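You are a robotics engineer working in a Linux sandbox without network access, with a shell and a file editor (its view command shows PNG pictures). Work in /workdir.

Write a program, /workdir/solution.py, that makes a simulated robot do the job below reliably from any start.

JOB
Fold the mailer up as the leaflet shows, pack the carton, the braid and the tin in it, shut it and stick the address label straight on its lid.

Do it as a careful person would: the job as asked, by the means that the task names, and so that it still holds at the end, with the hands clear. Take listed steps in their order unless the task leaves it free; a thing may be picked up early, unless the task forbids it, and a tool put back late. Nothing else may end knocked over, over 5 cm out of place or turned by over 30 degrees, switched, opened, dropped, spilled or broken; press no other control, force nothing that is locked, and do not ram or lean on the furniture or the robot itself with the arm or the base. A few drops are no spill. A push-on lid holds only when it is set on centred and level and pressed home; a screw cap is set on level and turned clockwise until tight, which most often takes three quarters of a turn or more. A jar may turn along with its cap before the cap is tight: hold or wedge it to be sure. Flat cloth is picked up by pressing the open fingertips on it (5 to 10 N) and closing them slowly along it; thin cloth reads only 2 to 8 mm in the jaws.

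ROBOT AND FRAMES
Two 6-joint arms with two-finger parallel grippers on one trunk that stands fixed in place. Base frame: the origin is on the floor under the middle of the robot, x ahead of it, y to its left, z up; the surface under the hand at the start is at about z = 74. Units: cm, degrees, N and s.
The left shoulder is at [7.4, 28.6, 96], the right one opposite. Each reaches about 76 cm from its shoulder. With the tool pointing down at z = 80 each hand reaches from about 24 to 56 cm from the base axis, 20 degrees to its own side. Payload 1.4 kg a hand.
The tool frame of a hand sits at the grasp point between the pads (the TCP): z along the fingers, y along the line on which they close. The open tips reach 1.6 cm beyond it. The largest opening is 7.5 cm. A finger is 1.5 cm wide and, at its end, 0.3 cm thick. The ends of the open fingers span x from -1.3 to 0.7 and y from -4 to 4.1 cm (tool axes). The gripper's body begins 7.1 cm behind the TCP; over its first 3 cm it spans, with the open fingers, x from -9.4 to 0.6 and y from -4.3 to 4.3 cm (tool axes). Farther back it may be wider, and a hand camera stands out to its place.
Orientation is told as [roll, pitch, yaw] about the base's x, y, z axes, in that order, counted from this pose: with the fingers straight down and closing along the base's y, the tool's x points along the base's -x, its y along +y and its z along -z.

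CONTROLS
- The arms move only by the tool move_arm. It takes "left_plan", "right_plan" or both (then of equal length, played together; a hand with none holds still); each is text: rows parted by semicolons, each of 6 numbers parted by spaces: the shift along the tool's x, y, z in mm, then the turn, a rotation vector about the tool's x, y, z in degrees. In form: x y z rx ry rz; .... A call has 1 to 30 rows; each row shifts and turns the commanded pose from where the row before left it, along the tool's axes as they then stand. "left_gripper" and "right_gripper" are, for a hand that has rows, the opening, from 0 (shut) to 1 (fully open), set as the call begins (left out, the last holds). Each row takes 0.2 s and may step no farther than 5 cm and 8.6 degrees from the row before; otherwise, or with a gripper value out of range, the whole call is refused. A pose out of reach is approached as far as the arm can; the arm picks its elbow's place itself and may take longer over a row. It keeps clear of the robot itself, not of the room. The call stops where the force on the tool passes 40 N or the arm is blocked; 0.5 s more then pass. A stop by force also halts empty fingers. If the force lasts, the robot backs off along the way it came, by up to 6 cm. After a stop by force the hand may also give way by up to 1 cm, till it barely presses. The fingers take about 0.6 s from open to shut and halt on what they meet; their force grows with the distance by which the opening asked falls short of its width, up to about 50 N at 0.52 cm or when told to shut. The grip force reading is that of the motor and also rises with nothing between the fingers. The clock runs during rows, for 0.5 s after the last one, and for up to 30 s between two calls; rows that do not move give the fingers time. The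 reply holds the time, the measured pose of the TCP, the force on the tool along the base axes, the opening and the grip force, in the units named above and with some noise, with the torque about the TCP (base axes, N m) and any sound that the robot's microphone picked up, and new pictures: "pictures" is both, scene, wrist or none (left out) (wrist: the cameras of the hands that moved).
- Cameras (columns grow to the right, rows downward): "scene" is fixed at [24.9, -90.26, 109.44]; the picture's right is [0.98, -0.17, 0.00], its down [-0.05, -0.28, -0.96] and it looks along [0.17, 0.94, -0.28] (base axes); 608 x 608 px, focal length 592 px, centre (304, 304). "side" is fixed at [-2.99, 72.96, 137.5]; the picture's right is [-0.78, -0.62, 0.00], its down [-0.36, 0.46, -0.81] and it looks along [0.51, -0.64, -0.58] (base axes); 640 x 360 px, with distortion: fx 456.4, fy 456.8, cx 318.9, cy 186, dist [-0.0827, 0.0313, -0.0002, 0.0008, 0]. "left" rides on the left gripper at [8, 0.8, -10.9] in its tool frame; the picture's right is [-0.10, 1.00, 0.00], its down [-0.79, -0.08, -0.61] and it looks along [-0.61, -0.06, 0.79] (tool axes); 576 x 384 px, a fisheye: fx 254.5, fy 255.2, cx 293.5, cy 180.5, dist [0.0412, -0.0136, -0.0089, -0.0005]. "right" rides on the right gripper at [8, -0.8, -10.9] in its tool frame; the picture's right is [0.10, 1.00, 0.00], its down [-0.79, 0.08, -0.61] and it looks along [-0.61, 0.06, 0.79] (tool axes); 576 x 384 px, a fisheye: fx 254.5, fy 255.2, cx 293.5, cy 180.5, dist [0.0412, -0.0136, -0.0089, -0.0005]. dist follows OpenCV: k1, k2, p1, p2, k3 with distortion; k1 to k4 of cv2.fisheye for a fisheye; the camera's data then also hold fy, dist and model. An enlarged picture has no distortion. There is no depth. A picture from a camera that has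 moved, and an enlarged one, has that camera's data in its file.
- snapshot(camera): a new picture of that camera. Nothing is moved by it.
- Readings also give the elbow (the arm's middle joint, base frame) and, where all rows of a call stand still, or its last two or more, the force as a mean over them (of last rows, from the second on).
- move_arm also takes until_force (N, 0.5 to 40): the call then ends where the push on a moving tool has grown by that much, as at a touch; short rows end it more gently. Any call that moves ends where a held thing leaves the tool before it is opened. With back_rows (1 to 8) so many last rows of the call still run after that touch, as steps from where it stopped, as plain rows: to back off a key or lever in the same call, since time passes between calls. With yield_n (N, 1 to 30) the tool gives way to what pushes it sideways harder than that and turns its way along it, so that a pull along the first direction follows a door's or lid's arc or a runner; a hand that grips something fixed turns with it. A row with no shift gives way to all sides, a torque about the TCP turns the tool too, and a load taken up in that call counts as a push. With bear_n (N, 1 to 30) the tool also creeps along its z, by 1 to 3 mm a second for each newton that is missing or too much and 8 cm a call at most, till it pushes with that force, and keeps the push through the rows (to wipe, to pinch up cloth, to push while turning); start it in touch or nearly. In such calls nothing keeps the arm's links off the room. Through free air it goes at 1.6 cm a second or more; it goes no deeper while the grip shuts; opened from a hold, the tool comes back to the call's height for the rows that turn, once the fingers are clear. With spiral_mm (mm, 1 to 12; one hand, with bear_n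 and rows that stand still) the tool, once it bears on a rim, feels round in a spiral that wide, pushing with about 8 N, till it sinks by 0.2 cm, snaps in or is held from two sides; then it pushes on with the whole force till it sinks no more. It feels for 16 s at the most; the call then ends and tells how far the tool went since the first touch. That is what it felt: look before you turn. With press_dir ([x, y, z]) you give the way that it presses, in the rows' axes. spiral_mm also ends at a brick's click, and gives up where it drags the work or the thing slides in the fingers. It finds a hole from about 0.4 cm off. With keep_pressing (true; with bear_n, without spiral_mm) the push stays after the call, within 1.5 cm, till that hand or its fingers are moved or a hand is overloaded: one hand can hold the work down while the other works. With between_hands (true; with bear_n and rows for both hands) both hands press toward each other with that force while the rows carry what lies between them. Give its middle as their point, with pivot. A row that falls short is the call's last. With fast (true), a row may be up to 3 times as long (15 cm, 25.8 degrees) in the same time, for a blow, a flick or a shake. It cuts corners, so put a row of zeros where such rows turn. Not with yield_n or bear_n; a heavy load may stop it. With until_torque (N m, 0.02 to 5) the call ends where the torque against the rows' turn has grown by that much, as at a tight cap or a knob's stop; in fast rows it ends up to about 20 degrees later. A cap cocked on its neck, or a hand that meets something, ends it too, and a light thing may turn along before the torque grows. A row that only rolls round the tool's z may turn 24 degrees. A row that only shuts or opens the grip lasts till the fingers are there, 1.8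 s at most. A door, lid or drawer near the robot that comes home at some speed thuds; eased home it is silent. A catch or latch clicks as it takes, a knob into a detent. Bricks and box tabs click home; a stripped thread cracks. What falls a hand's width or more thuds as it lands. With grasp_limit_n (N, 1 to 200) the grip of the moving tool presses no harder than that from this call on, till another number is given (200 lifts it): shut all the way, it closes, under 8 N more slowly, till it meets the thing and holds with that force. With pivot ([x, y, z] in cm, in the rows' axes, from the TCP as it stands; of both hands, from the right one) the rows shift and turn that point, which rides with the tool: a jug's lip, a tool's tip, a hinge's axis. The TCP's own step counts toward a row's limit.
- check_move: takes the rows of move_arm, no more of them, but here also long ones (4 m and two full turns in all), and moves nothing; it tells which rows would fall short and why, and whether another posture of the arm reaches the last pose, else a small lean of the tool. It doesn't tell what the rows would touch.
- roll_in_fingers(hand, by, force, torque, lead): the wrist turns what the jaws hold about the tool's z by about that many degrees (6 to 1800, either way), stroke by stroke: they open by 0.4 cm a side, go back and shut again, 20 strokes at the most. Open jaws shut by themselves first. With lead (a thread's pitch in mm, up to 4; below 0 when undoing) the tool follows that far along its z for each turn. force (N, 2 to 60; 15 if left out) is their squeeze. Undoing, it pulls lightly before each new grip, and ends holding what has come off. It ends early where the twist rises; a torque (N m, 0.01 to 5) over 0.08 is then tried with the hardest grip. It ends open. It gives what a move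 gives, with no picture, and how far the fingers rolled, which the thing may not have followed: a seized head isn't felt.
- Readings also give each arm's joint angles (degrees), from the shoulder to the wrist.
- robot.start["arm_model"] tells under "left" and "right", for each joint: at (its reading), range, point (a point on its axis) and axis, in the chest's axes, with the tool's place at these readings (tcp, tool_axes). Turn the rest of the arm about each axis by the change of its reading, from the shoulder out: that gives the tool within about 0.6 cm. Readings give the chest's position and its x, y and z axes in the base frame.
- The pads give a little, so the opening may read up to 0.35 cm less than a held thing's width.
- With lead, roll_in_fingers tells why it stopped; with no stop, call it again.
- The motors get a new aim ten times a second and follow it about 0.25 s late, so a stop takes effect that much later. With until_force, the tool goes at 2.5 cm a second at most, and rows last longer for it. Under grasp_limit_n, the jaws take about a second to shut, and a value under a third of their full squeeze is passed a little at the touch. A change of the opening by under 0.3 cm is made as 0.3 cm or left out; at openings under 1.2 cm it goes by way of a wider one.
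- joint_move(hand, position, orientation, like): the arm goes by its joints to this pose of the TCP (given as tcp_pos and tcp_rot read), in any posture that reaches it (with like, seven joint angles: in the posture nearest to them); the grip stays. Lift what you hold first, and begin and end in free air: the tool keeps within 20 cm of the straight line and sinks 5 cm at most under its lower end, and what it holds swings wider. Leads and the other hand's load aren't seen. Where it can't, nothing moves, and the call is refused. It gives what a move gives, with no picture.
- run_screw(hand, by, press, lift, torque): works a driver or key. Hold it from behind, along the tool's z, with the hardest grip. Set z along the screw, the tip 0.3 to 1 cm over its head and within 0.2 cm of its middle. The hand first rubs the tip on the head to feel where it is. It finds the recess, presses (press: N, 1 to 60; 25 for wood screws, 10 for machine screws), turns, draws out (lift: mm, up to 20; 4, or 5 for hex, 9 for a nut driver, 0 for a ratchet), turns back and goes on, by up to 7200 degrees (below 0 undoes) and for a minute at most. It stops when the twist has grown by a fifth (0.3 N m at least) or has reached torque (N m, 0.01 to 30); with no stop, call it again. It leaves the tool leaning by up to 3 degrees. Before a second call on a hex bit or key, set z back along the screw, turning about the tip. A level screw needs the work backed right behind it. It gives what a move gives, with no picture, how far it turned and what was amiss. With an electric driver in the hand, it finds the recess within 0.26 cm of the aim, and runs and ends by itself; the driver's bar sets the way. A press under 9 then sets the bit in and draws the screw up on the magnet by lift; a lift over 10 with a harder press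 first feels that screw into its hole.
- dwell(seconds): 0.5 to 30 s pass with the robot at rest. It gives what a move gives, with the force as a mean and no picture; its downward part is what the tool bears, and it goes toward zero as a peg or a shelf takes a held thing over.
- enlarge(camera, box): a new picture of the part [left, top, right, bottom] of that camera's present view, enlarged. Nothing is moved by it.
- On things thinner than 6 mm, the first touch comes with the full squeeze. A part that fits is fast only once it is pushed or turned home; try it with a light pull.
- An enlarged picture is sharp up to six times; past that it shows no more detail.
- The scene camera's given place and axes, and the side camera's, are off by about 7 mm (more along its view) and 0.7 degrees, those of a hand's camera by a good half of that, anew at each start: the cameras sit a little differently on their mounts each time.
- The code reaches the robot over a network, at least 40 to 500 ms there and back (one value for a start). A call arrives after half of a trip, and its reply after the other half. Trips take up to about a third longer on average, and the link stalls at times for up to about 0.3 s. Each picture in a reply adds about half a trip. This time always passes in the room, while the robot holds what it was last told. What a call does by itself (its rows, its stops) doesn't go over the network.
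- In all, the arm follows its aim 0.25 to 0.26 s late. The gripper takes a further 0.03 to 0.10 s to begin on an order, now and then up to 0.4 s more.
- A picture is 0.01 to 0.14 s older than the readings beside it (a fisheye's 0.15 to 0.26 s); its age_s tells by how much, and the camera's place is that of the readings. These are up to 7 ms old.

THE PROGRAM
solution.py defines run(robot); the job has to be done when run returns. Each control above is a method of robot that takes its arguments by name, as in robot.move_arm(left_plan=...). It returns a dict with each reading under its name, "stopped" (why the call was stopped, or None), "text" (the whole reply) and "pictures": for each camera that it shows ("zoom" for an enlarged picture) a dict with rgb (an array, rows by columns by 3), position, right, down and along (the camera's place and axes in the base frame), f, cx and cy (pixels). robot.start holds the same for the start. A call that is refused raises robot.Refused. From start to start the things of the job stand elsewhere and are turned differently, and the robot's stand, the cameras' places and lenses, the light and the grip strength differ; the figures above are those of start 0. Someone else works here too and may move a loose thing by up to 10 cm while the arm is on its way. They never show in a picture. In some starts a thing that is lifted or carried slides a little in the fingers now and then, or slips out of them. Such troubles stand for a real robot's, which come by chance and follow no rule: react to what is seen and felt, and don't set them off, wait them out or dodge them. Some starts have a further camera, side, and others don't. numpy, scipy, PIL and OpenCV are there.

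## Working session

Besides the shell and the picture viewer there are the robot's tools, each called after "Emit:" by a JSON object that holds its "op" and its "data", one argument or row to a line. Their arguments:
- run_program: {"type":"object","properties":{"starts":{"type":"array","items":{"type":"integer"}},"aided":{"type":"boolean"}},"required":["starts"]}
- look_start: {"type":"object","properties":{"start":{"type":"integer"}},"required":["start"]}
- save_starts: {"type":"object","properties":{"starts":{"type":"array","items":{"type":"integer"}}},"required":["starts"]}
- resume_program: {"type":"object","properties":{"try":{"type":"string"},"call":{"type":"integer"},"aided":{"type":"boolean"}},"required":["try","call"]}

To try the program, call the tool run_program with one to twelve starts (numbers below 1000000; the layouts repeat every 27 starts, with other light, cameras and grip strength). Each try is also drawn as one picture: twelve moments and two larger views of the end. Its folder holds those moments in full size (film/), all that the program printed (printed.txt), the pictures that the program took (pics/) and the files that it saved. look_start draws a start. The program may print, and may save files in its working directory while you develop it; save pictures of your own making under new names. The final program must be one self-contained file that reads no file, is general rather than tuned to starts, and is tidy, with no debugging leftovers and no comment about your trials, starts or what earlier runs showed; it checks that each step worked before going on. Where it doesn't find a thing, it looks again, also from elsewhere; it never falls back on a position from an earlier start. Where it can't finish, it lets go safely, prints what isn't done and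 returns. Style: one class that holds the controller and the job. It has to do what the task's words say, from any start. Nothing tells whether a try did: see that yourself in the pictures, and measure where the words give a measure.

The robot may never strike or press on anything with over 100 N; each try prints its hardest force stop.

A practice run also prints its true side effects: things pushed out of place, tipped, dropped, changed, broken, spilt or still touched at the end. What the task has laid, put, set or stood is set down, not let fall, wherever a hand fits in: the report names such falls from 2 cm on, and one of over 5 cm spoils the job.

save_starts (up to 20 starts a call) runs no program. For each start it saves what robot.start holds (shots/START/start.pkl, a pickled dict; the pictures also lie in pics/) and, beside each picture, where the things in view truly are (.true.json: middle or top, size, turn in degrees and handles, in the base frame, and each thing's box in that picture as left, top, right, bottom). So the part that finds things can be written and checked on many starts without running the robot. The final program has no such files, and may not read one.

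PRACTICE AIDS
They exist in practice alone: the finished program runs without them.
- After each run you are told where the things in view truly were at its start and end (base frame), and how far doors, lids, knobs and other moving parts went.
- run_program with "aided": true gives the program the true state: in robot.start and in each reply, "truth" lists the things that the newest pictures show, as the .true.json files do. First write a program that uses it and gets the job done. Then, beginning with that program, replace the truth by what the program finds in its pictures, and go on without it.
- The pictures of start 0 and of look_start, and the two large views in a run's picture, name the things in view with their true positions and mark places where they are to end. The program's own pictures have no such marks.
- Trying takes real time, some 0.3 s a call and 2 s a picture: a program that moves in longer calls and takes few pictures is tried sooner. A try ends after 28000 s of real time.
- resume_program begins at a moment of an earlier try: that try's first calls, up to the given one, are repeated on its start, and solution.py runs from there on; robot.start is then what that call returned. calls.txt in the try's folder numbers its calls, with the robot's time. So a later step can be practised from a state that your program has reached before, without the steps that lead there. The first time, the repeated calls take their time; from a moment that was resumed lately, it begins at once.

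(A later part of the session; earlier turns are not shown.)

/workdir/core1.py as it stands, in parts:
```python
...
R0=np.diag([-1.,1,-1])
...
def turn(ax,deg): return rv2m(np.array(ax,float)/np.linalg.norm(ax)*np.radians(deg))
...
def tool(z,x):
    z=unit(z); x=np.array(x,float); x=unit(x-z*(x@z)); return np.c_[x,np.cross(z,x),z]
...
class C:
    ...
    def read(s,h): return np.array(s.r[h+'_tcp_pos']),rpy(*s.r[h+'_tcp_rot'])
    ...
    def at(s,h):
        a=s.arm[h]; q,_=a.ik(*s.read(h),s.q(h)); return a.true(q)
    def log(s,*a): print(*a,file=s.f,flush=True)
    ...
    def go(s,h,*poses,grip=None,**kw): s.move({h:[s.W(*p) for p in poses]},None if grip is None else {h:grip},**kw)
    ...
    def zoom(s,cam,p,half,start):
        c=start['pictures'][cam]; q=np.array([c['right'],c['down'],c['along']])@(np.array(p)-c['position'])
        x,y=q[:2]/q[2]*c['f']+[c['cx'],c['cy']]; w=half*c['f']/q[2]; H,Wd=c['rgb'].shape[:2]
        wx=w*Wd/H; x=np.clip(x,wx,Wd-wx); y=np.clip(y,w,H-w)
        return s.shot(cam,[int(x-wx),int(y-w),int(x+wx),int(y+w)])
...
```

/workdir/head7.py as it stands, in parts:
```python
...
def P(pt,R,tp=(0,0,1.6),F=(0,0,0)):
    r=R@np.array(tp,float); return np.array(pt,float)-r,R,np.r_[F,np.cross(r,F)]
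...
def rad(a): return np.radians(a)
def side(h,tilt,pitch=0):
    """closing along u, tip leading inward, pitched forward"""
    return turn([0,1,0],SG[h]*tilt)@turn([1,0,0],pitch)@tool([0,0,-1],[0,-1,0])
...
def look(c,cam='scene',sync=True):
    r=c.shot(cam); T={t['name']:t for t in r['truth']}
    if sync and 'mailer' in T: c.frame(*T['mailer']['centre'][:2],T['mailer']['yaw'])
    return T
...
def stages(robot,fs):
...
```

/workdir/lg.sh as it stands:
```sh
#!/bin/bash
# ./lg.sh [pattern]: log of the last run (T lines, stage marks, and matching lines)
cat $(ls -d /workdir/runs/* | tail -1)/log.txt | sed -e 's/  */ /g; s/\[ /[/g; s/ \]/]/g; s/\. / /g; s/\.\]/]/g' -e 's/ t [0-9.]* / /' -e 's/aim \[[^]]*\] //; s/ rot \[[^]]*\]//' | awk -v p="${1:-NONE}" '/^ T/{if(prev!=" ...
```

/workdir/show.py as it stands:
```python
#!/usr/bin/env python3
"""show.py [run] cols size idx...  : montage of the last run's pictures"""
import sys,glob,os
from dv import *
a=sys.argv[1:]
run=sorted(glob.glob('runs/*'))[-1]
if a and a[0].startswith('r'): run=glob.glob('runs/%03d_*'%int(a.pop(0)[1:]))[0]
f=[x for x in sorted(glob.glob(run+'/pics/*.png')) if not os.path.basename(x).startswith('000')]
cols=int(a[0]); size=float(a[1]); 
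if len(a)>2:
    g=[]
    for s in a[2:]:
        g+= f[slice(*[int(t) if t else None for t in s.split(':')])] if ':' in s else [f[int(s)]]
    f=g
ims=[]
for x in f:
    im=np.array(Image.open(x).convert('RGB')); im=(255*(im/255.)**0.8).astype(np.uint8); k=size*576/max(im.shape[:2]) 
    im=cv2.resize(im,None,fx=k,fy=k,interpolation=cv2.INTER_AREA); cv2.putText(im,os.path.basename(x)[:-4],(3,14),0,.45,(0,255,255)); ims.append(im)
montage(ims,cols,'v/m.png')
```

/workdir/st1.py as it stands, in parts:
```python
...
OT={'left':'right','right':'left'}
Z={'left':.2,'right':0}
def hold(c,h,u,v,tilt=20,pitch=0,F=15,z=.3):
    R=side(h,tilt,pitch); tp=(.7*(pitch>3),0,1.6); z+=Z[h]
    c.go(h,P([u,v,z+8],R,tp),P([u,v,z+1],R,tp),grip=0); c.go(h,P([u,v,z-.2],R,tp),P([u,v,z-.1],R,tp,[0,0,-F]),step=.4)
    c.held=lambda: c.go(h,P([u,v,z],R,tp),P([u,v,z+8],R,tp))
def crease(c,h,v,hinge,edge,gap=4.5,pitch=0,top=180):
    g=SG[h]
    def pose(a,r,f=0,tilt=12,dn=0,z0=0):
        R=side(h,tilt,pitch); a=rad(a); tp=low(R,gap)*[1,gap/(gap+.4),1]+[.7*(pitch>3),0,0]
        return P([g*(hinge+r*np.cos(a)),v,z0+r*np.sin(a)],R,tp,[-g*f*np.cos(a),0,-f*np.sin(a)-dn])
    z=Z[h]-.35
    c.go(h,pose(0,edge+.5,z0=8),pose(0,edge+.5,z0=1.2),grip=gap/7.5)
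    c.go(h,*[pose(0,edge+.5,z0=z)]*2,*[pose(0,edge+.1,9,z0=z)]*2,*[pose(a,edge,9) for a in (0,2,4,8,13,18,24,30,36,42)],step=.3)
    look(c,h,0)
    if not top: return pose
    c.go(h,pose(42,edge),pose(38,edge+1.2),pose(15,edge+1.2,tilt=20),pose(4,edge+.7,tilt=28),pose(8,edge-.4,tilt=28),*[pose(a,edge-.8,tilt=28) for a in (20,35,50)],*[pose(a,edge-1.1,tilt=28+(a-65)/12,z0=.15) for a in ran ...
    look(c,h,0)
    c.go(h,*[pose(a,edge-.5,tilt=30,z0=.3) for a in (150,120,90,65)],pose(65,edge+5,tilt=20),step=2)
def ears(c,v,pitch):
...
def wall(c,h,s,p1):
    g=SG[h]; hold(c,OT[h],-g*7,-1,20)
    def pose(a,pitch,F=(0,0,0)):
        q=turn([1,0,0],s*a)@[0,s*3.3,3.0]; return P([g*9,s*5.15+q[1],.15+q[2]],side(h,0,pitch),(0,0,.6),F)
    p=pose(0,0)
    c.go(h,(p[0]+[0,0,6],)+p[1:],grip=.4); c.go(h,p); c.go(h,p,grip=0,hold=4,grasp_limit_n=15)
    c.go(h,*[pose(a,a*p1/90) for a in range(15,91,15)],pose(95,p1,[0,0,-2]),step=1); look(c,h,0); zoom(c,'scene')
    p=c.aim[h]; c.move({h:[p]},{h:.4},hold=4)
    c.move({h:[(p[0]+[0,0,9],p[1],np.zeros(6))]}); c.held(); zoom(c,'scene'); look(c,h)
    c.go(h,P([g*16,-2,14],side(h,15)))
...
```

Emit:
{"op": "resume_program", "data": {
  "try": "022_start7",
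  "call": 7,
  "aided": true
}}

```text
start 7: the program ran to its end; ended at 158 s after 76 calls; force stops 0; side effects: none; picture: runs/023_start7/film.png
truly, at the start (base frame, cm): mailer middle [33.7, 1.6, 74.1], turned -82.0 degrees; carton middle [42.6, -32.0, 75.2], turned 92.0 degrees; mailer inside top [34.1, 1.6, 74.3], turned -82.0 degrees; braid middle [34.4, -31.8, 75.2], turned 85.0 degrees; tin middle [26.1, -31.6, 75.2], turned 97.0 degrees; address label middle [36.9, 37.2, 81.5], turned -68.0 degrees; mailer front wall middle [25.0, 0.4, 74.1], turned to -0.0 degrees (shut 90.0, open 0.0); mailer left front ear middle [23.7, 11.6, 74.1], turned to -0.0 degrees (shut 90.0, open 0.0); mailer left outer wall middle [32.0, 14.5, 74.1], turned to -0.0 degrees (shut 90.0, open 0.0); mailer left wall top middle [31.5, 18.4, 74.1], turned to 0.0 degrees (shut 90.0, open 0.0); mailer right front ear middle [26.6, -10.7, 74.1], turned to -0.0 degrees (shut 90.0, open 0.0); mailer right wall top middle [36.0, -15.3, 74.1], turned to 0.0 degrees (shut 90.0, open 0.0); mailer right inner wall middle [36.5, -19.1, 74.1], turned to 0.0 degrees (shut 90.0, open 0.0); mailer back wall middle [42.5, 2.7, 74.1], turned to -0.0 degrees (shut 90.0, open 0.0); mailer right outer wall middle [35.4, -11.3, 74.1], turned to -0.0 degrees (shut 90.0, open 0.0); mailer left back ear middle [40.8, 13.9, 74.1], turned to 0.0 degrees (shut 90.0, open 0.0)
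truly, at the end (base frame, cm): mailer middle [39.5, 3.4, 74.8], turned -76.0 degrees; carton middle [42.6, -32.0, 75.2], turned 92.0 degrees; mailer inside top [39.9, 3.5, 74.9], turned -76.0 degrees; braid middle [34.4, -31.8, 75.2], turned 85.0 degrees; tin middle [26.1, -31.6, 75.2], turned 97.0 degrees; address label middle [36.9, 37.2, 81.5], turned -68.0 degrees; mailer right front ear middle [33.6, -7.3, 78.2], turned to 89.2 degrees (shut 90.0, open 0.0); mailer right outer wall middle [42.6, -9.2, 74.8], turned to 0.5 degrees (shut 90.0, open 0.0); mailer right wall top middle [43.6, -13.1, 74.9], turned to 0.0 degrees (shut 90.0, open 0.0); mailer front wall middle [31.1, 1.4, 75.9], turned to 0.0 degrees (shut 90.0, open 0.0); mailer right back ear middle [50.6, -5.5, 74.5], turned to 7.2 degrees (shut 90.0, open 0.0); mailer left wall top middle [35.5, 19.9, 74.9], turned to 0.0 degrees (shut 90.0, open 0.0); mailer left front ear middle [29.4, 10.1, 78.2], turned to 93.1 degrees (shut 90.0, open 0.0); mailer left outer wall middle [36.5, 16.0, 74.8], turned to 0.4 degrees (shut 90.0, open 0.0); mailer left inner wall middle [34.6, 23.7, 74.9], turned to -0.0 degrees (shut 90.0, open 0.0); mailer right inner wall middle [44.5, -16.9, 74.9], turned to -0.0 degrees (shut 90.0, open 0.0)
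truly, parts that move: mailer front wall turns from 90 (shut) to 0 (open) degrees: -0 at the start, -0 to 7.9 on the way, 0 at the end; mailer left front ear turns from 90 (shut) to 0 (open) degrees: -0 at the start, -0 to 172 on the way, 93.1 at the end; mailer left outer wall turns from 90 (shut) to 0 (open) degrees: -0 at the start, -0 to 0.6 on the way, 0.4 at the end; mailer left wall top turns from 90 (shut) to 0 (open) degrees: 0 at the start, 0 to 0 on the way, 0 at the end; mailer right front ear turns from 90 (shut) to 0 (open) degrees: -0 at the start, -0 to 172 on the way, 89.2 at the end; mailer right wall top turns from 90 (shut) to 0 (open) degrees: 0 at the start, 0 to 0 on the way, 0 at the end; mailer right inner wall turns from 90 (shut) to 0 (open) degrees: 0 at the start, 0 to 0 on the way, -0 at the end; mailer back wall turns from 90 (shut) to 0 (open) degrees: -0 at the start, -0 to 35.6 on the way, 8.1 at the end
```

```bash
cd /workdir && ./lg.sh; python3 show.py 3 0.7 -6:
```

```text
== fears from call 7
11 r err [-0.08 0.02 -0.16] F [7 -0 0] g 4.5 
 T rfe=36.0 [[38.5, 3.4, 74.2], -90.0, 0]
14 r err [0.28 -0.07 0.14] F [1 0 7] g 4.43 
 T rfe=172.0 [[38.5, 3.4, 74.2], -90.0, 0]
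17 l err [-0.02 0.18 -0.24] F [0 0 -2] g 0.0 
 T rfe=92.7 [[38.5, 3.3, 74.2], -89.0, 0]
22 l err [-0.29 -0.02 -0.48] F [-8 0 1] g 4.58 
 T lfe=31.8 rfe=92.7 [[38.5, 3.3, 74.2], -89.0, 0]
25 l err [-0.35 -0.12 0.1] F [-9 1 18] g 4.5 
 T lfe=172.0 rfe=92.7 [[38.5, 3.3, 74.2], -89.0, 0]
28 r err [0.02 -0.11 -0] F [1 -1 -3] g 0.0 
 T lfe=93.2 rfe=92.7 [[38.5, 3.4, 74.2], -90.0, 0]
== bears from call 30
34 r err [-1.6 -0.35 -0.14] F [1 -2 -2] g 4.52 
 T rbe=7.4 [[38.5, 3.4, 74.2], -90.0, 0]
37 r err [0.31 -0.28 -0.29] F [2 3 4] g 4.5 
 T rbe=7.2 [[38.5, 3.4, 74.2], -90.0, 0]
40 l err [0.03 -0.32 -0.05] F [-1 -0 -3] g 0.0 
 T rbe=7.2 [[38.5, 3.4, 74.2], -90.0, 0]
45 l err [-0.29 -0.11 -0.87] F [-8 3 0] g 4.62 
 T lbe=29.4 rbe=7.2 [[38.5, 3.4, 74.2], -90.0, 0]
48 l err [-0.38 0.02 -0.08] F [-3 -0 10] g 4.52 
 T lbe=172.0 rbe=7.2 [[38.5, 3.4, 74.2], -90.0, 0]
51 r err [0.07 -0.25 -0.23] F [1 -3 -1] g 0.0 
 T lbe=90.8 rbe=7.2 [[38.5, 3.4, 74.2], -90.0, 0]
== fwall from call 53
59 r err [1.29 -2.59 0.22] F [5 -8 -0] g 0.44 
 T fw=7.9 lbe=90.7 lfe=93.1 low=0.6 rfe=89.1 [[40.3, 3.2, 74.2], -80.0, 0]
 T fw=7.9 lbe=90.7 lfe=93.1 low=0.6 rfe=89.1 [[40.3, 3.2, 74.2], -80.0, 0]
64 l err [0.02 -0.16 -0.18] F [-1 1 -3] g 0.0 
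 T lbe=90.7 lfe=93.1 low=0.5 rfe=89.2 [[40.2, 3.2, 74.2], -80.0, 0]
 T lbe=90.7 lfe=93.1 low=0.5 rfe=89.2 [[40.2, 3.2, 74.2], -80.0, 0]
== bwall from call 68
74 l err [-0.27 2.43 1.18] F [-3 5 9] g 0.27 
 T bw=35.6 lbe=91.3 llW=1.4 low=0.4 rbe=7.2 rfe=89.2 row=0.5 [[39.5, 3.4, 74.1], -76.0, 0]
 T bw=35.6 lbe=91.3 llW=1.4 low=0.4 rbe=7.2 rfe=89.2 row=0.5 [[39.5, 3.4, 74.1], -76.0, 0]
79 r err [0.03 -0.08 -0.15] F [1 -3 -1] g 0.0 
 T lbe=90.8 lfe=93.1 low=0.4 rbe=7.2 rfe=89.2 row=0.5 [[39.5, 3.4, 74.8], -76.0, 7]
 T lbe=90.8 lfe=93.1 low=0.4 rbe=7.2 rfe=89.2 row=0.5 [[39.5, 3.4, 74.8], -76.0, 7]
== end at call 83
real 223.0655746459961
```

View /workdir/v/m.png

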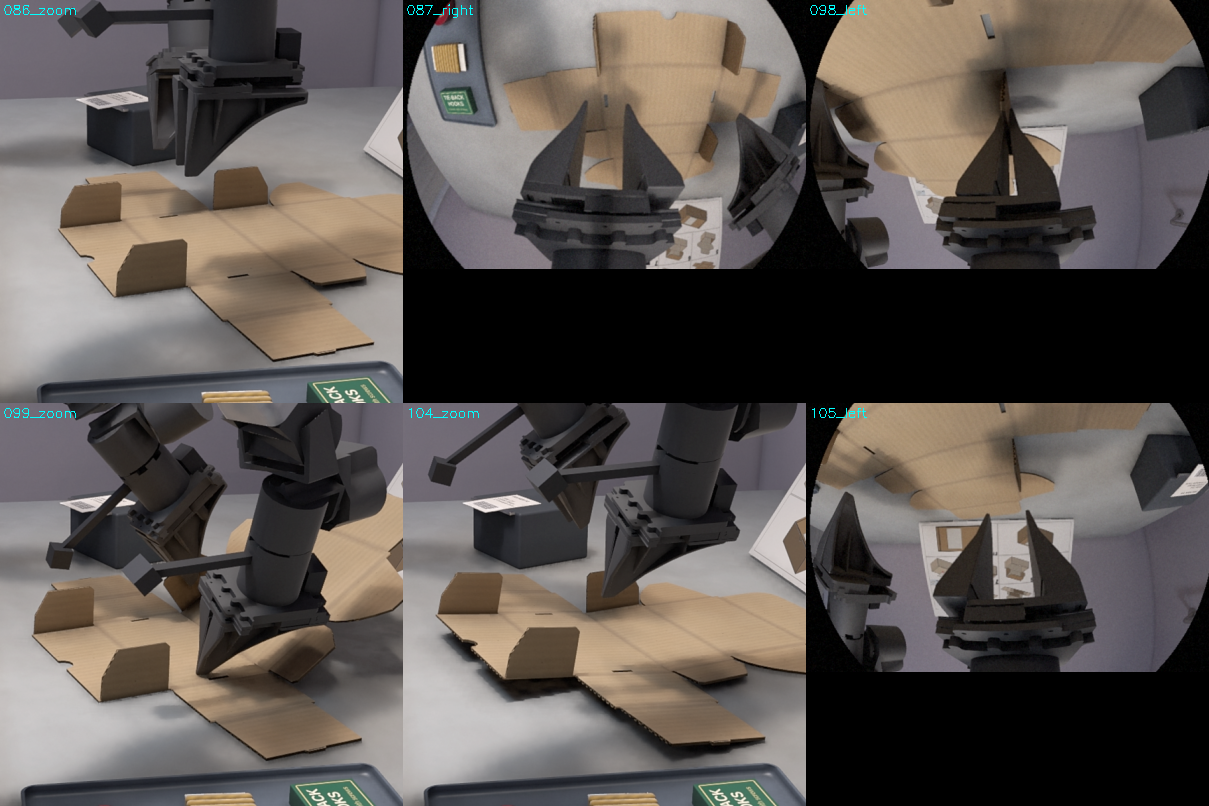

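```bash
cd /workdir
python3 - <<'E'
s=open('st1.py').read()
a=s.index("    c.go(h,pose(0,edge+.5,z0=8)"); b=s.index("    if not top")
s=s[:a]+'''    c.go(h,pose(0,edge+.5,z0=8),pose(0,edge+.5,z0=1.2),grip=gap/7.5)
    for k in range(3):
        c.go(h,*[pose(0,edge+.5,z0=z)]*2,*[pose(0,edge+.1,9,z0=z)]*2,*[pose(a,edge,9) for a in (0,2,4,8,13,18,24,30,36,42)],step=.3)
        e=-g*(c.B.T@(c.at(h)[0]-c.aim[h][0]))[0]; c.log('== bite',round(e,2))
        if e<.9: break
        c.go(h,pose(42,edge),pose(38,edge+1.2),pose(0,edge+.5,z0=1.5))
'''+s[b:]
s=s.replace("dn=3),step=1,hold=2)\n    look(c,h,0)","dn=2),step=1,hold=2)")
s=s.replace("hold(c,OT[h],-g*7,-1,20)","hold(c,OT[h],-g*2,-1,25,F=18)").replace("[0,s*3.3,3.0]","[0,s*4.5,3.9]").replace("(0,0,.6),F)","(0,0,.9),F)").replace("grasp_limit_n=15","grasp_limit_n=6").replace("pose(95,p1,[0,0,-2])","pose(95,p1)")
open('st1.py','w').write(s)
E
cat core1.py head7.py st1.py - > solution.py <<'E'
def run(robot): stages(robot,[drag,fears,bears,fwall,bwall])
E
```

```text
(no output)
```

Emit:
{"op": "resume_program", "data": {
  "try": "023_start7",
  "call": 30,
  "aided": true
}}

```text
start 7: the program ran to its end; ended at 194 s after 59 calls; force stops 0; side effects: none; picture: runs/024_start7/film.png
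truly, at the start (base frame, cm): mailer middle [33.7, 1.6, 74.1], turned -82.0 degrees; carton middle [42.6, -32.0, 75.2], turned 92.0 degrees; mailer inside top [34.1, 1.6, 74.3], turned -82.0 degrees; braid middle [34.4, -31.8, 75.2], turned 85.0 degrees; tin middle [26.1, -31.6, 75.2], turned 97.0 degrees; address label middle [36.9, 37.2, 81.5], turned -68.0 degrees; mailer front wall middle [25.0, 0.4, 74.1], turned to -0.0 degrees (shut 90.0, open 0.0); mailer left front ear middle [23.7, 11.6, 74.1], turned to -0.0 degrees (shut 90.0, open 0.0); mailer left outer wall middle [32.0, 14.5, 74.1], turned to -0.0 degrees (shut 90.0, open 0.0); mailer left wall top middle [31.5, 18.4, 74.1], turned to 0.0 degrees (shut 90.0, open 0.0); mailer right front ear middle [26.6, -10.7, 74.1], turned to -0.0 degrees (shut 90.0, open 0.0); mailer right wall top middle [36.0, -15.3, 74.1], turned to 0.0 degrees (shut 90.0, open 0.0); mailer right inner wall middle [36.5, -19.1, 74.1], turned to 0.0 degrees (shut 90.0, open 0.0); mailer back wall middle [42.5, 2.7, 74.1], turned to -0.0 degrees (shut 90.0, open 0.0); mailer right outer wall middle [35.4, -11.3, 74.1], turned to -0.0 degrees (shut 90.0, open 0.0); mailer left back ear middle [40.8, 13.9, 74.1], turned to 0.0 degrees (shut 90.0, open 0.0)
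truly, at the end (base frame, cm): mailer middle [37.3, 3.6, 74.3], turned -81.0 degrees; carton middle [42.6, -32.0, 75.2], turned 92.0 degrees; mailer inside top [37.7, 3.6, 74.4], turned -81.0 degrees; braid middle [34.4, -31.8, 75.2], turned 85.0 degrees; tin middle [26.1, -31.6, 75.2], turned 97.0 degrees; address label middle [36.9, 37.2, 81.5], turned -68.0 degrees; mailer right front ear middle [31.4, -6.6, 78.0], turned to 88.5 degrees (shut 90.0, open 0.0); mailer front wall middle [28.9, 2.2, 75.9], turned to 21.8 degrees (shut 90.0, open 0.0); mailer right back ear middle [47.3, -4.2, 76.5], turned to 82.8 degrees (shut 90.0, open 0.0); mailer back wall middle [46.0, 5.0, 74.2], turned to 2.3 degrees (shut 90.0, open 0.0); mailer right outer wall middle [39.4, -9.3, 74.3], turned to 0.0 degrees (shut 90.0, open 0.0); mailer left front ear middle [28.5, 11.1, 78.0], turned to 93.1 degrees (shut 90.0, open 0.0); mailer left wall top middle [34.6, 20.3, 74.3], turned to 0.0 degrees (shut 90.0, open 0.0); mailer left outer wall middle [35.2, 16.4, 74.3], turned to 0.0 degrees (shut 90.0, open 0.0); mailer left inner wall middle [33.9, 24.2, 74.3], turned to -0.0 degrees (shut 90.0, open 0.0); mailer left back ear middle [44.4, 13.8, 76.5], turned to 90.3 degrees (shut 90.0, open 0.0)
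truly, parts that move: mailer front wall turns from 90 (shut) to 0 (open) degrees: -0 at the start, -0 to 52.8 on the way, 21.8 at the end; mailer left front ear turns from 90 (shut) to 0 (open) degrees: -0 at the start, -0 to 172 on the way, 93.1 at the end; mailer left outer wall turns from 90 (shut) to 0 (open) degrees: -0 at the start, -0 to -0 on the way, 0 at the end; mailer left wall top turns from 90 (shut) to 0 (open) degrees: 0 at the start, 0 to 0 on the way, 0 at the end; mailer right front ear turns from 90 (shut) to 0 (open) degrees: -0 at the start, -0 to 172 on the way, 88.5 at the end; mailer right wall top turns from 90 (shut) to 0 (open) degrees: 0 at the start, 0 to 0 on the way, 0 at the end; mailer right inner wall turns from 90 (shut) to 0 (open) degrees: 0 at the start, 0 to 0 on the way, -0 at the end; mailer back wall turns from 90 (shut) to 0 (open) degrees: -0 at the start, -0 to 14.9 on the way, 2.3 at the end
```

```bash
cd /workdir && ./lg.sh; python3 show.py 3 0.7 -7: 
```

```text
== bears from call 30
== bite 1.48
== bite 1.23
== bite 1.75
43 l err [0.1 -0.15 -0.21] F [-0 1 -2] g 0.0 
 T rbe=90.3 [[38.5, 3.4, 74.2], -90.0, 0]
== bite 2.12
== bite 2.02
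== bite 1.18
57 r err [-0.05 -0.32 -0.17] F [-1 4 -2] g 0.0 
 T lbe=90.3 rbe=90.3 [[38.5, 3.4, 74.2], -90.0, 0]
== fwall from call 59
65 r err [0.2 -2.03 0.89] F [2 -6 8] g 0.3 
 T fw=52.7 lbe=90.3 lfe=93.2 rbe=90.3 rfe=88.6 [[38.6, 3.3, 74.1], -89.0, 0]
 T fw=52.8 lbe=90.3 lfe=93.2 rbe=90.3 rfe=88.6 [[38.6, 3.3, 74.1], -89.0, 0]
70 l err [0.06 -0.03 -0.19] F [0 0 -2] g 0.0 
 T fw=21.8 lbe=90.3 lfe=93.2 rbe=90.3 rfe=88.5 [[38.6, 3.3, 74.2], -89.0, 0]
 T fw=21.8 lbe=90.3 lfe=93.2 rbe=90.3 rfe=88.5 [[38.6, 3.3, 74.2], -89.0, 0]
== bwall from call 74
80 l err [0.31 2.12 1.3] F [1 4 3] g 0.36 
 T bw=14.9 fw=21.8 lbe=104.1 lfe=93.1 rbe=82.8 rfe=88.5 [[37.3, 3.5, 74.1], -81.0, 0]
 T bw=14.9 fw=21.8 lbe=104.0 lfe=93.1 rbe=82.8 rfe=88.5 [[37.3, 3.5, 74.1], -81.0, 0]
85 r err [-0.08 -0.27 -0.15] F [1 -2 -2] g 0.0 
 T bw=2.3 fw=21.8 lbe=90.3 lfe=93.1 rbe=82.8 rfe=88.5 [[37.3, 3.6, 74.3], -81.0, 2]
 T bw=2.3 fw=21.8 lbe=90.3 lfe=93.1 rbe=82.8 rfe=88.5 [[37.3, 3.6, 74.3], -81.0, 2]
== end at call 89
real 185.81613993644714
```

View /workdir/v/m.png

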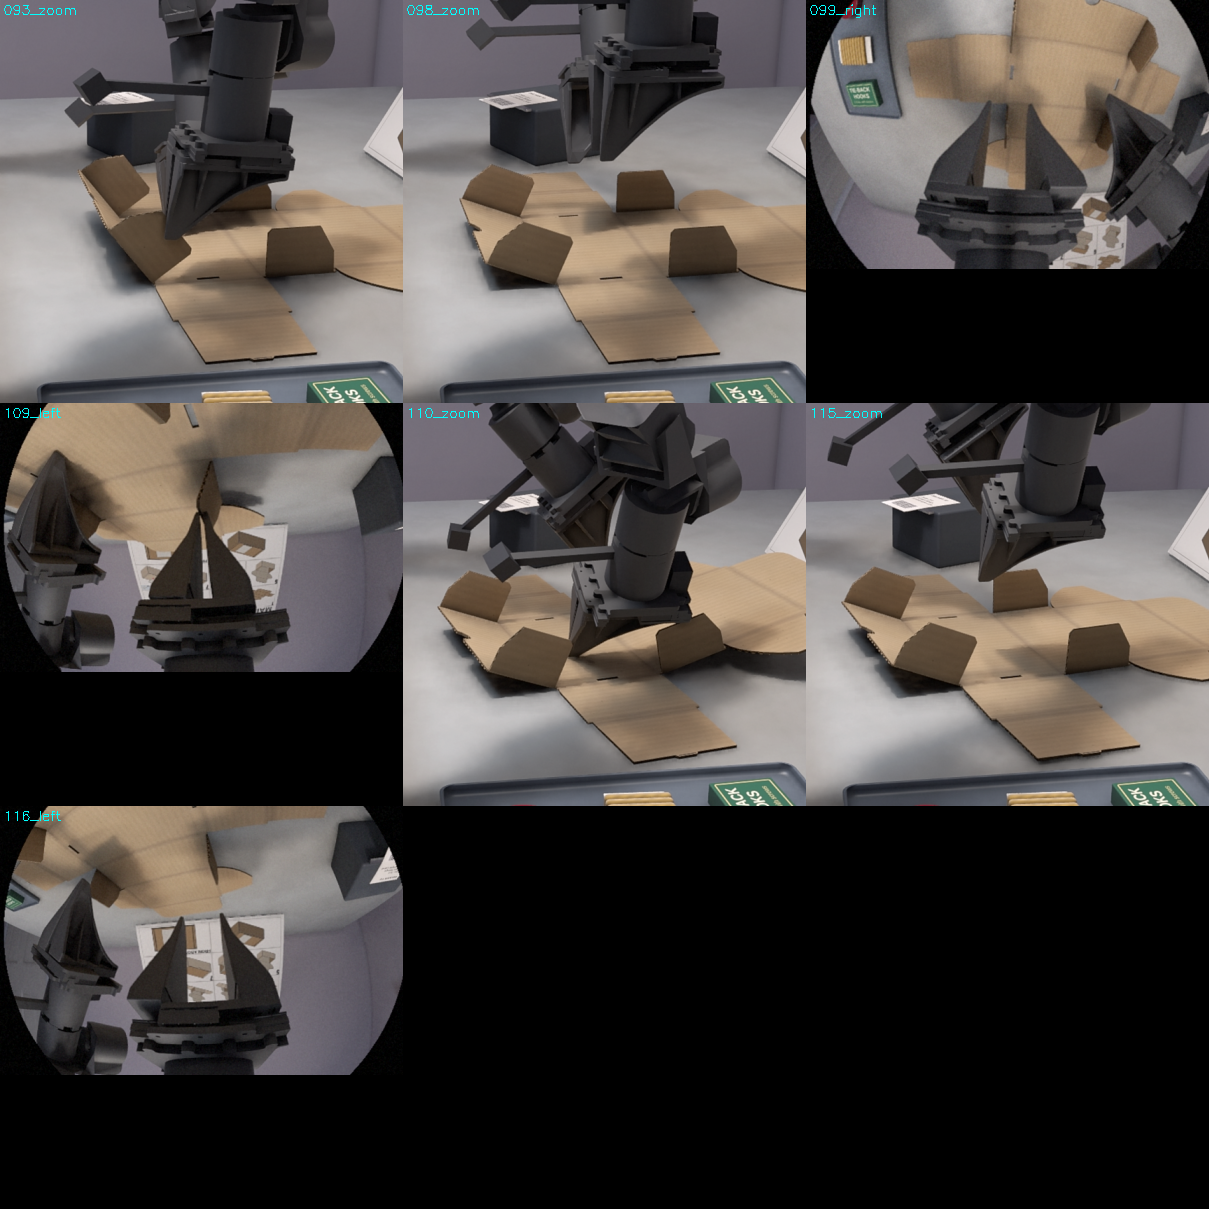

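```bash
cd /workdir
cat >> st1.py <<'E'
def flip(c,h,edge,out,R0,reach,top=42,sq=10,gap=7.5):
    """edge: point on the edge; out: outward unit vector; R0: tool down, closing along out"""
    edge=np.array(edge,float); out=np.array(out,float); ax=np.cross(out,[0,0,1]); sy=np.sign(R0[:,1]@out)
    inner=edge+out*(.4-gap)+[0,0,.3+Z[h]]
    def pose(a,dz=0,F=0,g=gap,sh=0):
        R=turn(ax,a-4)@R0; return P(inner+[0,0,dz]+out*sh,R,(0,-sy*g/2,1.6),[0,0,-F])
    c.go(h,pose(0,7),pose(0,1.2),grip=gap/7.5)
    c.go(h,pose(0,-.1),pose(0,-.1,12),step=.3)
    c.go(h,pose(0,-.1,12,gap-.4),grip=0,hold=6,grasp_limit_n=sq); look(c,h,0)
    c.go(h,*[pose(a,-.1,15,gap-.4) for a in np.linspace(3,top+4,12)],step=3); look(c,h,0)
    c.go(h,pose(top+4,-.1,15,gap-.4),pose(top+4,.3,0,gap-.4),grip=1,grasp_limit_n=200)
    c.go(h,pose(top+4,8)); look(c,h)
RF=tool([0,0,-1],[1,0,0])
def fflip(c):
    c.go('left',P([-18,-2,14],side('left',15)))
    flip(c,'right',[3,-12.4,0],[0,-1,0],RF,7.25)
def fsweep(c):
    def pose(a,r,tilt,t=0):
        R=turn([1,0,0],tilt)@RF; a=rad(a); return P([6.5,-5.15-r*np.cos(a),.15+r*np.sin(a)],R,(0,np.sign(R[1,1])*-2.25,1.6),[0,t*np.sin(a),t*np.cos(a)])
    c.go('right',pose(45,12,10),grip=.6); hold(c,'left',-4,0,25,F=18)
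    c.go('right',pose(20,8.5,15),pose(5,7.8,18),pose(8,6.6,18),*[pose(a,6.2,18,2) for a in (20,35,50)],step=1); look(c,'right',0)
    c.go('right',pose(70,6.2,18,2),pose(92,6.2,18,2),step=1,hold=3); look(c,'right',0)
    c.go('right',pose(60,6.4,18),pose(35,6.8,18),pose(35,9,15),pose(60,14,10)); c.held(); look(c,'right')
    c.go('right',P([16,-2,14],side('right',10)))
def sflip(c): flip(c,'right',[24.3,-2.5,0],[1,0,0],side('right',0),7)
def sroll(c):
    h='right'; g=1; v=-2
    def pose(u,z,tilt,gap=0):
        R=side(h,tilt); return P([g*u,v,z],R,(0,g*np.sign(R[0,1])*-(gap/2+.2),1.6))
    pol=lambda a,r,*k,o=(9.33,.15): pose(o[0]+r*np.cos(rad(a)),o[1]+r*np.sin(rad(a)),*k)
    c.go(h,pol(25,19,30),grip=0); hold(c,'left',-5,0,25,F=18)
    c.go(h,pol(8,16.5,40),pol(2.5,15.8,40),pol(3,14,40),*[pol(a,13.3,40) for a in (10,20,30)],pol(45,13,35),pol(60,12.7,25),step=1.5); look(c,h,0)
    c.go(h,pol(60,12.7,25,6.5),grip=6.5/7.5,step=1.2)
    c.go(h,pol(75,12.5,15,6.5),pol(95,12.4,10,6.5),step=1.5); look(c,h,0)
    for A in ((120,140,160),(180,200)):
        c.go(h,*[pol(a,5,0,6.5,o=(9.33,7.46)) for a in A],step=1); look(c,h,0); zoom(c,'scene',(6,0,5),12)
    c.go(h,pose(4.6,4,0,6.5),step=1); look(c,h,0)
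def spinch(c):
    h='right'; R=side(h,0)
    c.go(h,P([8.6,-2,3.5],R),grip=3/7.5,hold=3); look(c,h,0); zoom(c,'scene',(6,0,5),12)
    c.go(h,P([9,-2,3.0],R),grip=0,hold=6,grasp_limit_n=20); look(c,h,0)
    c.go(h,P([9,-2,3.0],R),grip=.4,hold=3); c.go(h,P([9,-2,11],R)); look(c,h,0); zoom(c,'scene',(6,0,5),12); zoom(c,'side',(6,0,5),12)
E
cat core1.py head7.py st1.py - > solution.py <<'E'
def run(robot): stages(robot,[drag,fears,bears,fflip,fsweep,sflip,sroll,spinch])
E
```

```text
(no output)
```

Emit:
{"op": "resume_program", "data": {
  "try": "024_start7",
  "call": 59,
  "aided": true
}}

```text
start 7: the program ran to its end; ended at 160 s after 6 calls; force stops 0; side effects: parcel front is still touched; picture: runs/025_start7/film.png
truly, at the start (base frame, cm): mailer middle [33.7, 1.6, 74.1], turned -82.0 degrees; carton middle [42.6, -32.0, 75.2], turned 92.0 degrees; mailer inside top [34.1, 1.6, 74.3], turned -82.0 degrees; braid middle [34.4, -31.8, 75.2], turned 85.0 degrees; tin middle [26.1, -31.6, 75.2], turned 97.0 degrees; address label middle [36.9, 37.2, 81.5], turned -68.0 degrees; mailer front wall middle [25.0, 0.4, 74.1], turned to -0.0 degrees (shut 90.0, open 0.0); mailer left front ear middle [23.7, 11.6, 74.1], turned to -0.0 degrees (shut 90.0, open 0.0); mailer left outer wall middle [32.0, 14.5, 74.1], turned to -0.0 degrees (shut 90.0, open 0.0); mailer left wall top middle [31.5, 18.4, 74.1], turned to 0.0 degrees (shut 90.0, open 0.0); mailer right front ear middle [26.6, -10.7, 74.1], turned to -0.0 degrees (shut 90.0, open 0.0); mailer right wall top middle [36.0, -15.3, 74.1], turned to 0.0 degrees (shut 90.0, open 0.0); mailer right inner wall middle [36.5, -19.1, 74.1], turned to 0.0 degrees (shut 90.0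, open 0.0); mailer back wall middle [42.5, 2.7, 74.1], turned to -0.0 degrees (shut 90.0, open 0.0); mailer right outer wall middle [35.4, -11.3, 74.1], turned to -0.0 degrees (shut 90.0, open 0.0); mailer left back ear middle [40.8, 13.9, 74.1], turned to 0.0 degrees (shut 90.0, open 0.0)
truly, at the end (base frame, cm): mailer middle [38.3, 3.4, 74.2], turned -90.0 degrees; carton middle [42.6, -32.0, 75.2], turned 92.0 degrees; mailer inside top [38.7, 3.4, 74.3], turned -90.0 degrees; braid middle [34.4, -31.8, 75.2], turned 85.0 degrees; tin middle [26.1, -31.6, 75.2], turned 97.0 degrees; address label middle [36.9, 37.2, 81.5], turned -68.0 degrees; mailer front wall middle [29.5, 3.4, 74.1], turned to 0.0 degrees (shut 90.0, open 0.0); mailer right front ear middle [29.7, -5.5, 76.4], turned to 92.7 degrees (shut 90.0, open 0.0); mailer left front ear middle [29.6, 12.2, 76.4], turned to 93.2 degrees (shut 90.0, open 0.0); mailer right outer wall middle [38.4, -9.6, 74.2], turned to 0.0 degrees (shut 90.0, open 0.0); mailer left wall top middle [38.2, 20.4, 74.2], turned to 0.0 degrees (shut 90.0, open 0.0); mailer left inner wall middle [38.1, 24.3, 74.2], turned to -0.0 degrees (shut 90.0, open 0.0); mailer left outer wall middle [38.2, 16.4, 74.2], turned to 0.0 degrees (shut 90.0, open 0.0); mailer right wall top middle [38.4, -13.6, 74.2], turned to 0.0 degrees (shut 90.0, open 0.0); mailer back wall middle [47.1, 3.5, 74.2], turned to -0.0 degrees (shut 90.0, open 0.0); mailer left back ear middle [46.9, 12.4, 76.4], turned to 90.3 degrees (shut 90.0, open 0.0)
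truly, parts that move: mailer front wall turns from 90 (shut) to 0 (open) degrees: -0 at the start, -0 to -0 on the way, 0 at the end; mailer left front ear turns from 90 (shut) to 0 (open) degrees: -0 at the start, -0 to 93.2 on the way, 93.2 at the end; mailer left outer wall turns from 90 (shut) to 0 (open) degrees: -0 at the start, -0 to -0 on the way, 0 at the end; mailer left wall top turns from 90 (shut) to 0 (open) degrees: 0 at the start, 0 to 0 on the way, 0 at the end; mailer right front ear turns from 90 (shut) to 0 (open) degrees: -0 at the start, -0 to 92.7 on the way, 92.7 at the end; mailer right wall top turns from 90 (shut) to 0 (open) degrees: 0 at the start, 0 to 0 on the way, 0 at the end; mailer right inner wall turns from 90 (shut) to 0 (open) degrees: 0 at the start, 0 to 0 on the way, -0 at the end; mailer back wall turns from 90 (shut) to 0 (open) degrees: -0 at the start, -0 to -0 on the way, -0 at the end
```

```bash
cd /workdir && ./lg.sh | sed 's/ l[fb]e=[0-9.]*//g'; python3 show.py 4 0.6 -8: 
```

```text
== fflip from call 59
63 r err [0.23 -0.66 -0.01] F [-1 -0 24] g 6.25 
 T rfe=92.7 [[38.3, 3.4, 74.2], -90.0, 0]
ERR unreachable right [31.16214433 0.4 77.5180784] [45.26505188 74.83726224 40.21898632 88 66.47503656
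 -50.13626894] 1.3586398718516042
 T rfe=92.7 [[38.3, 3.4, 74.2], -90.0, 0]
== end at call 65
real 10.3958261013031
```

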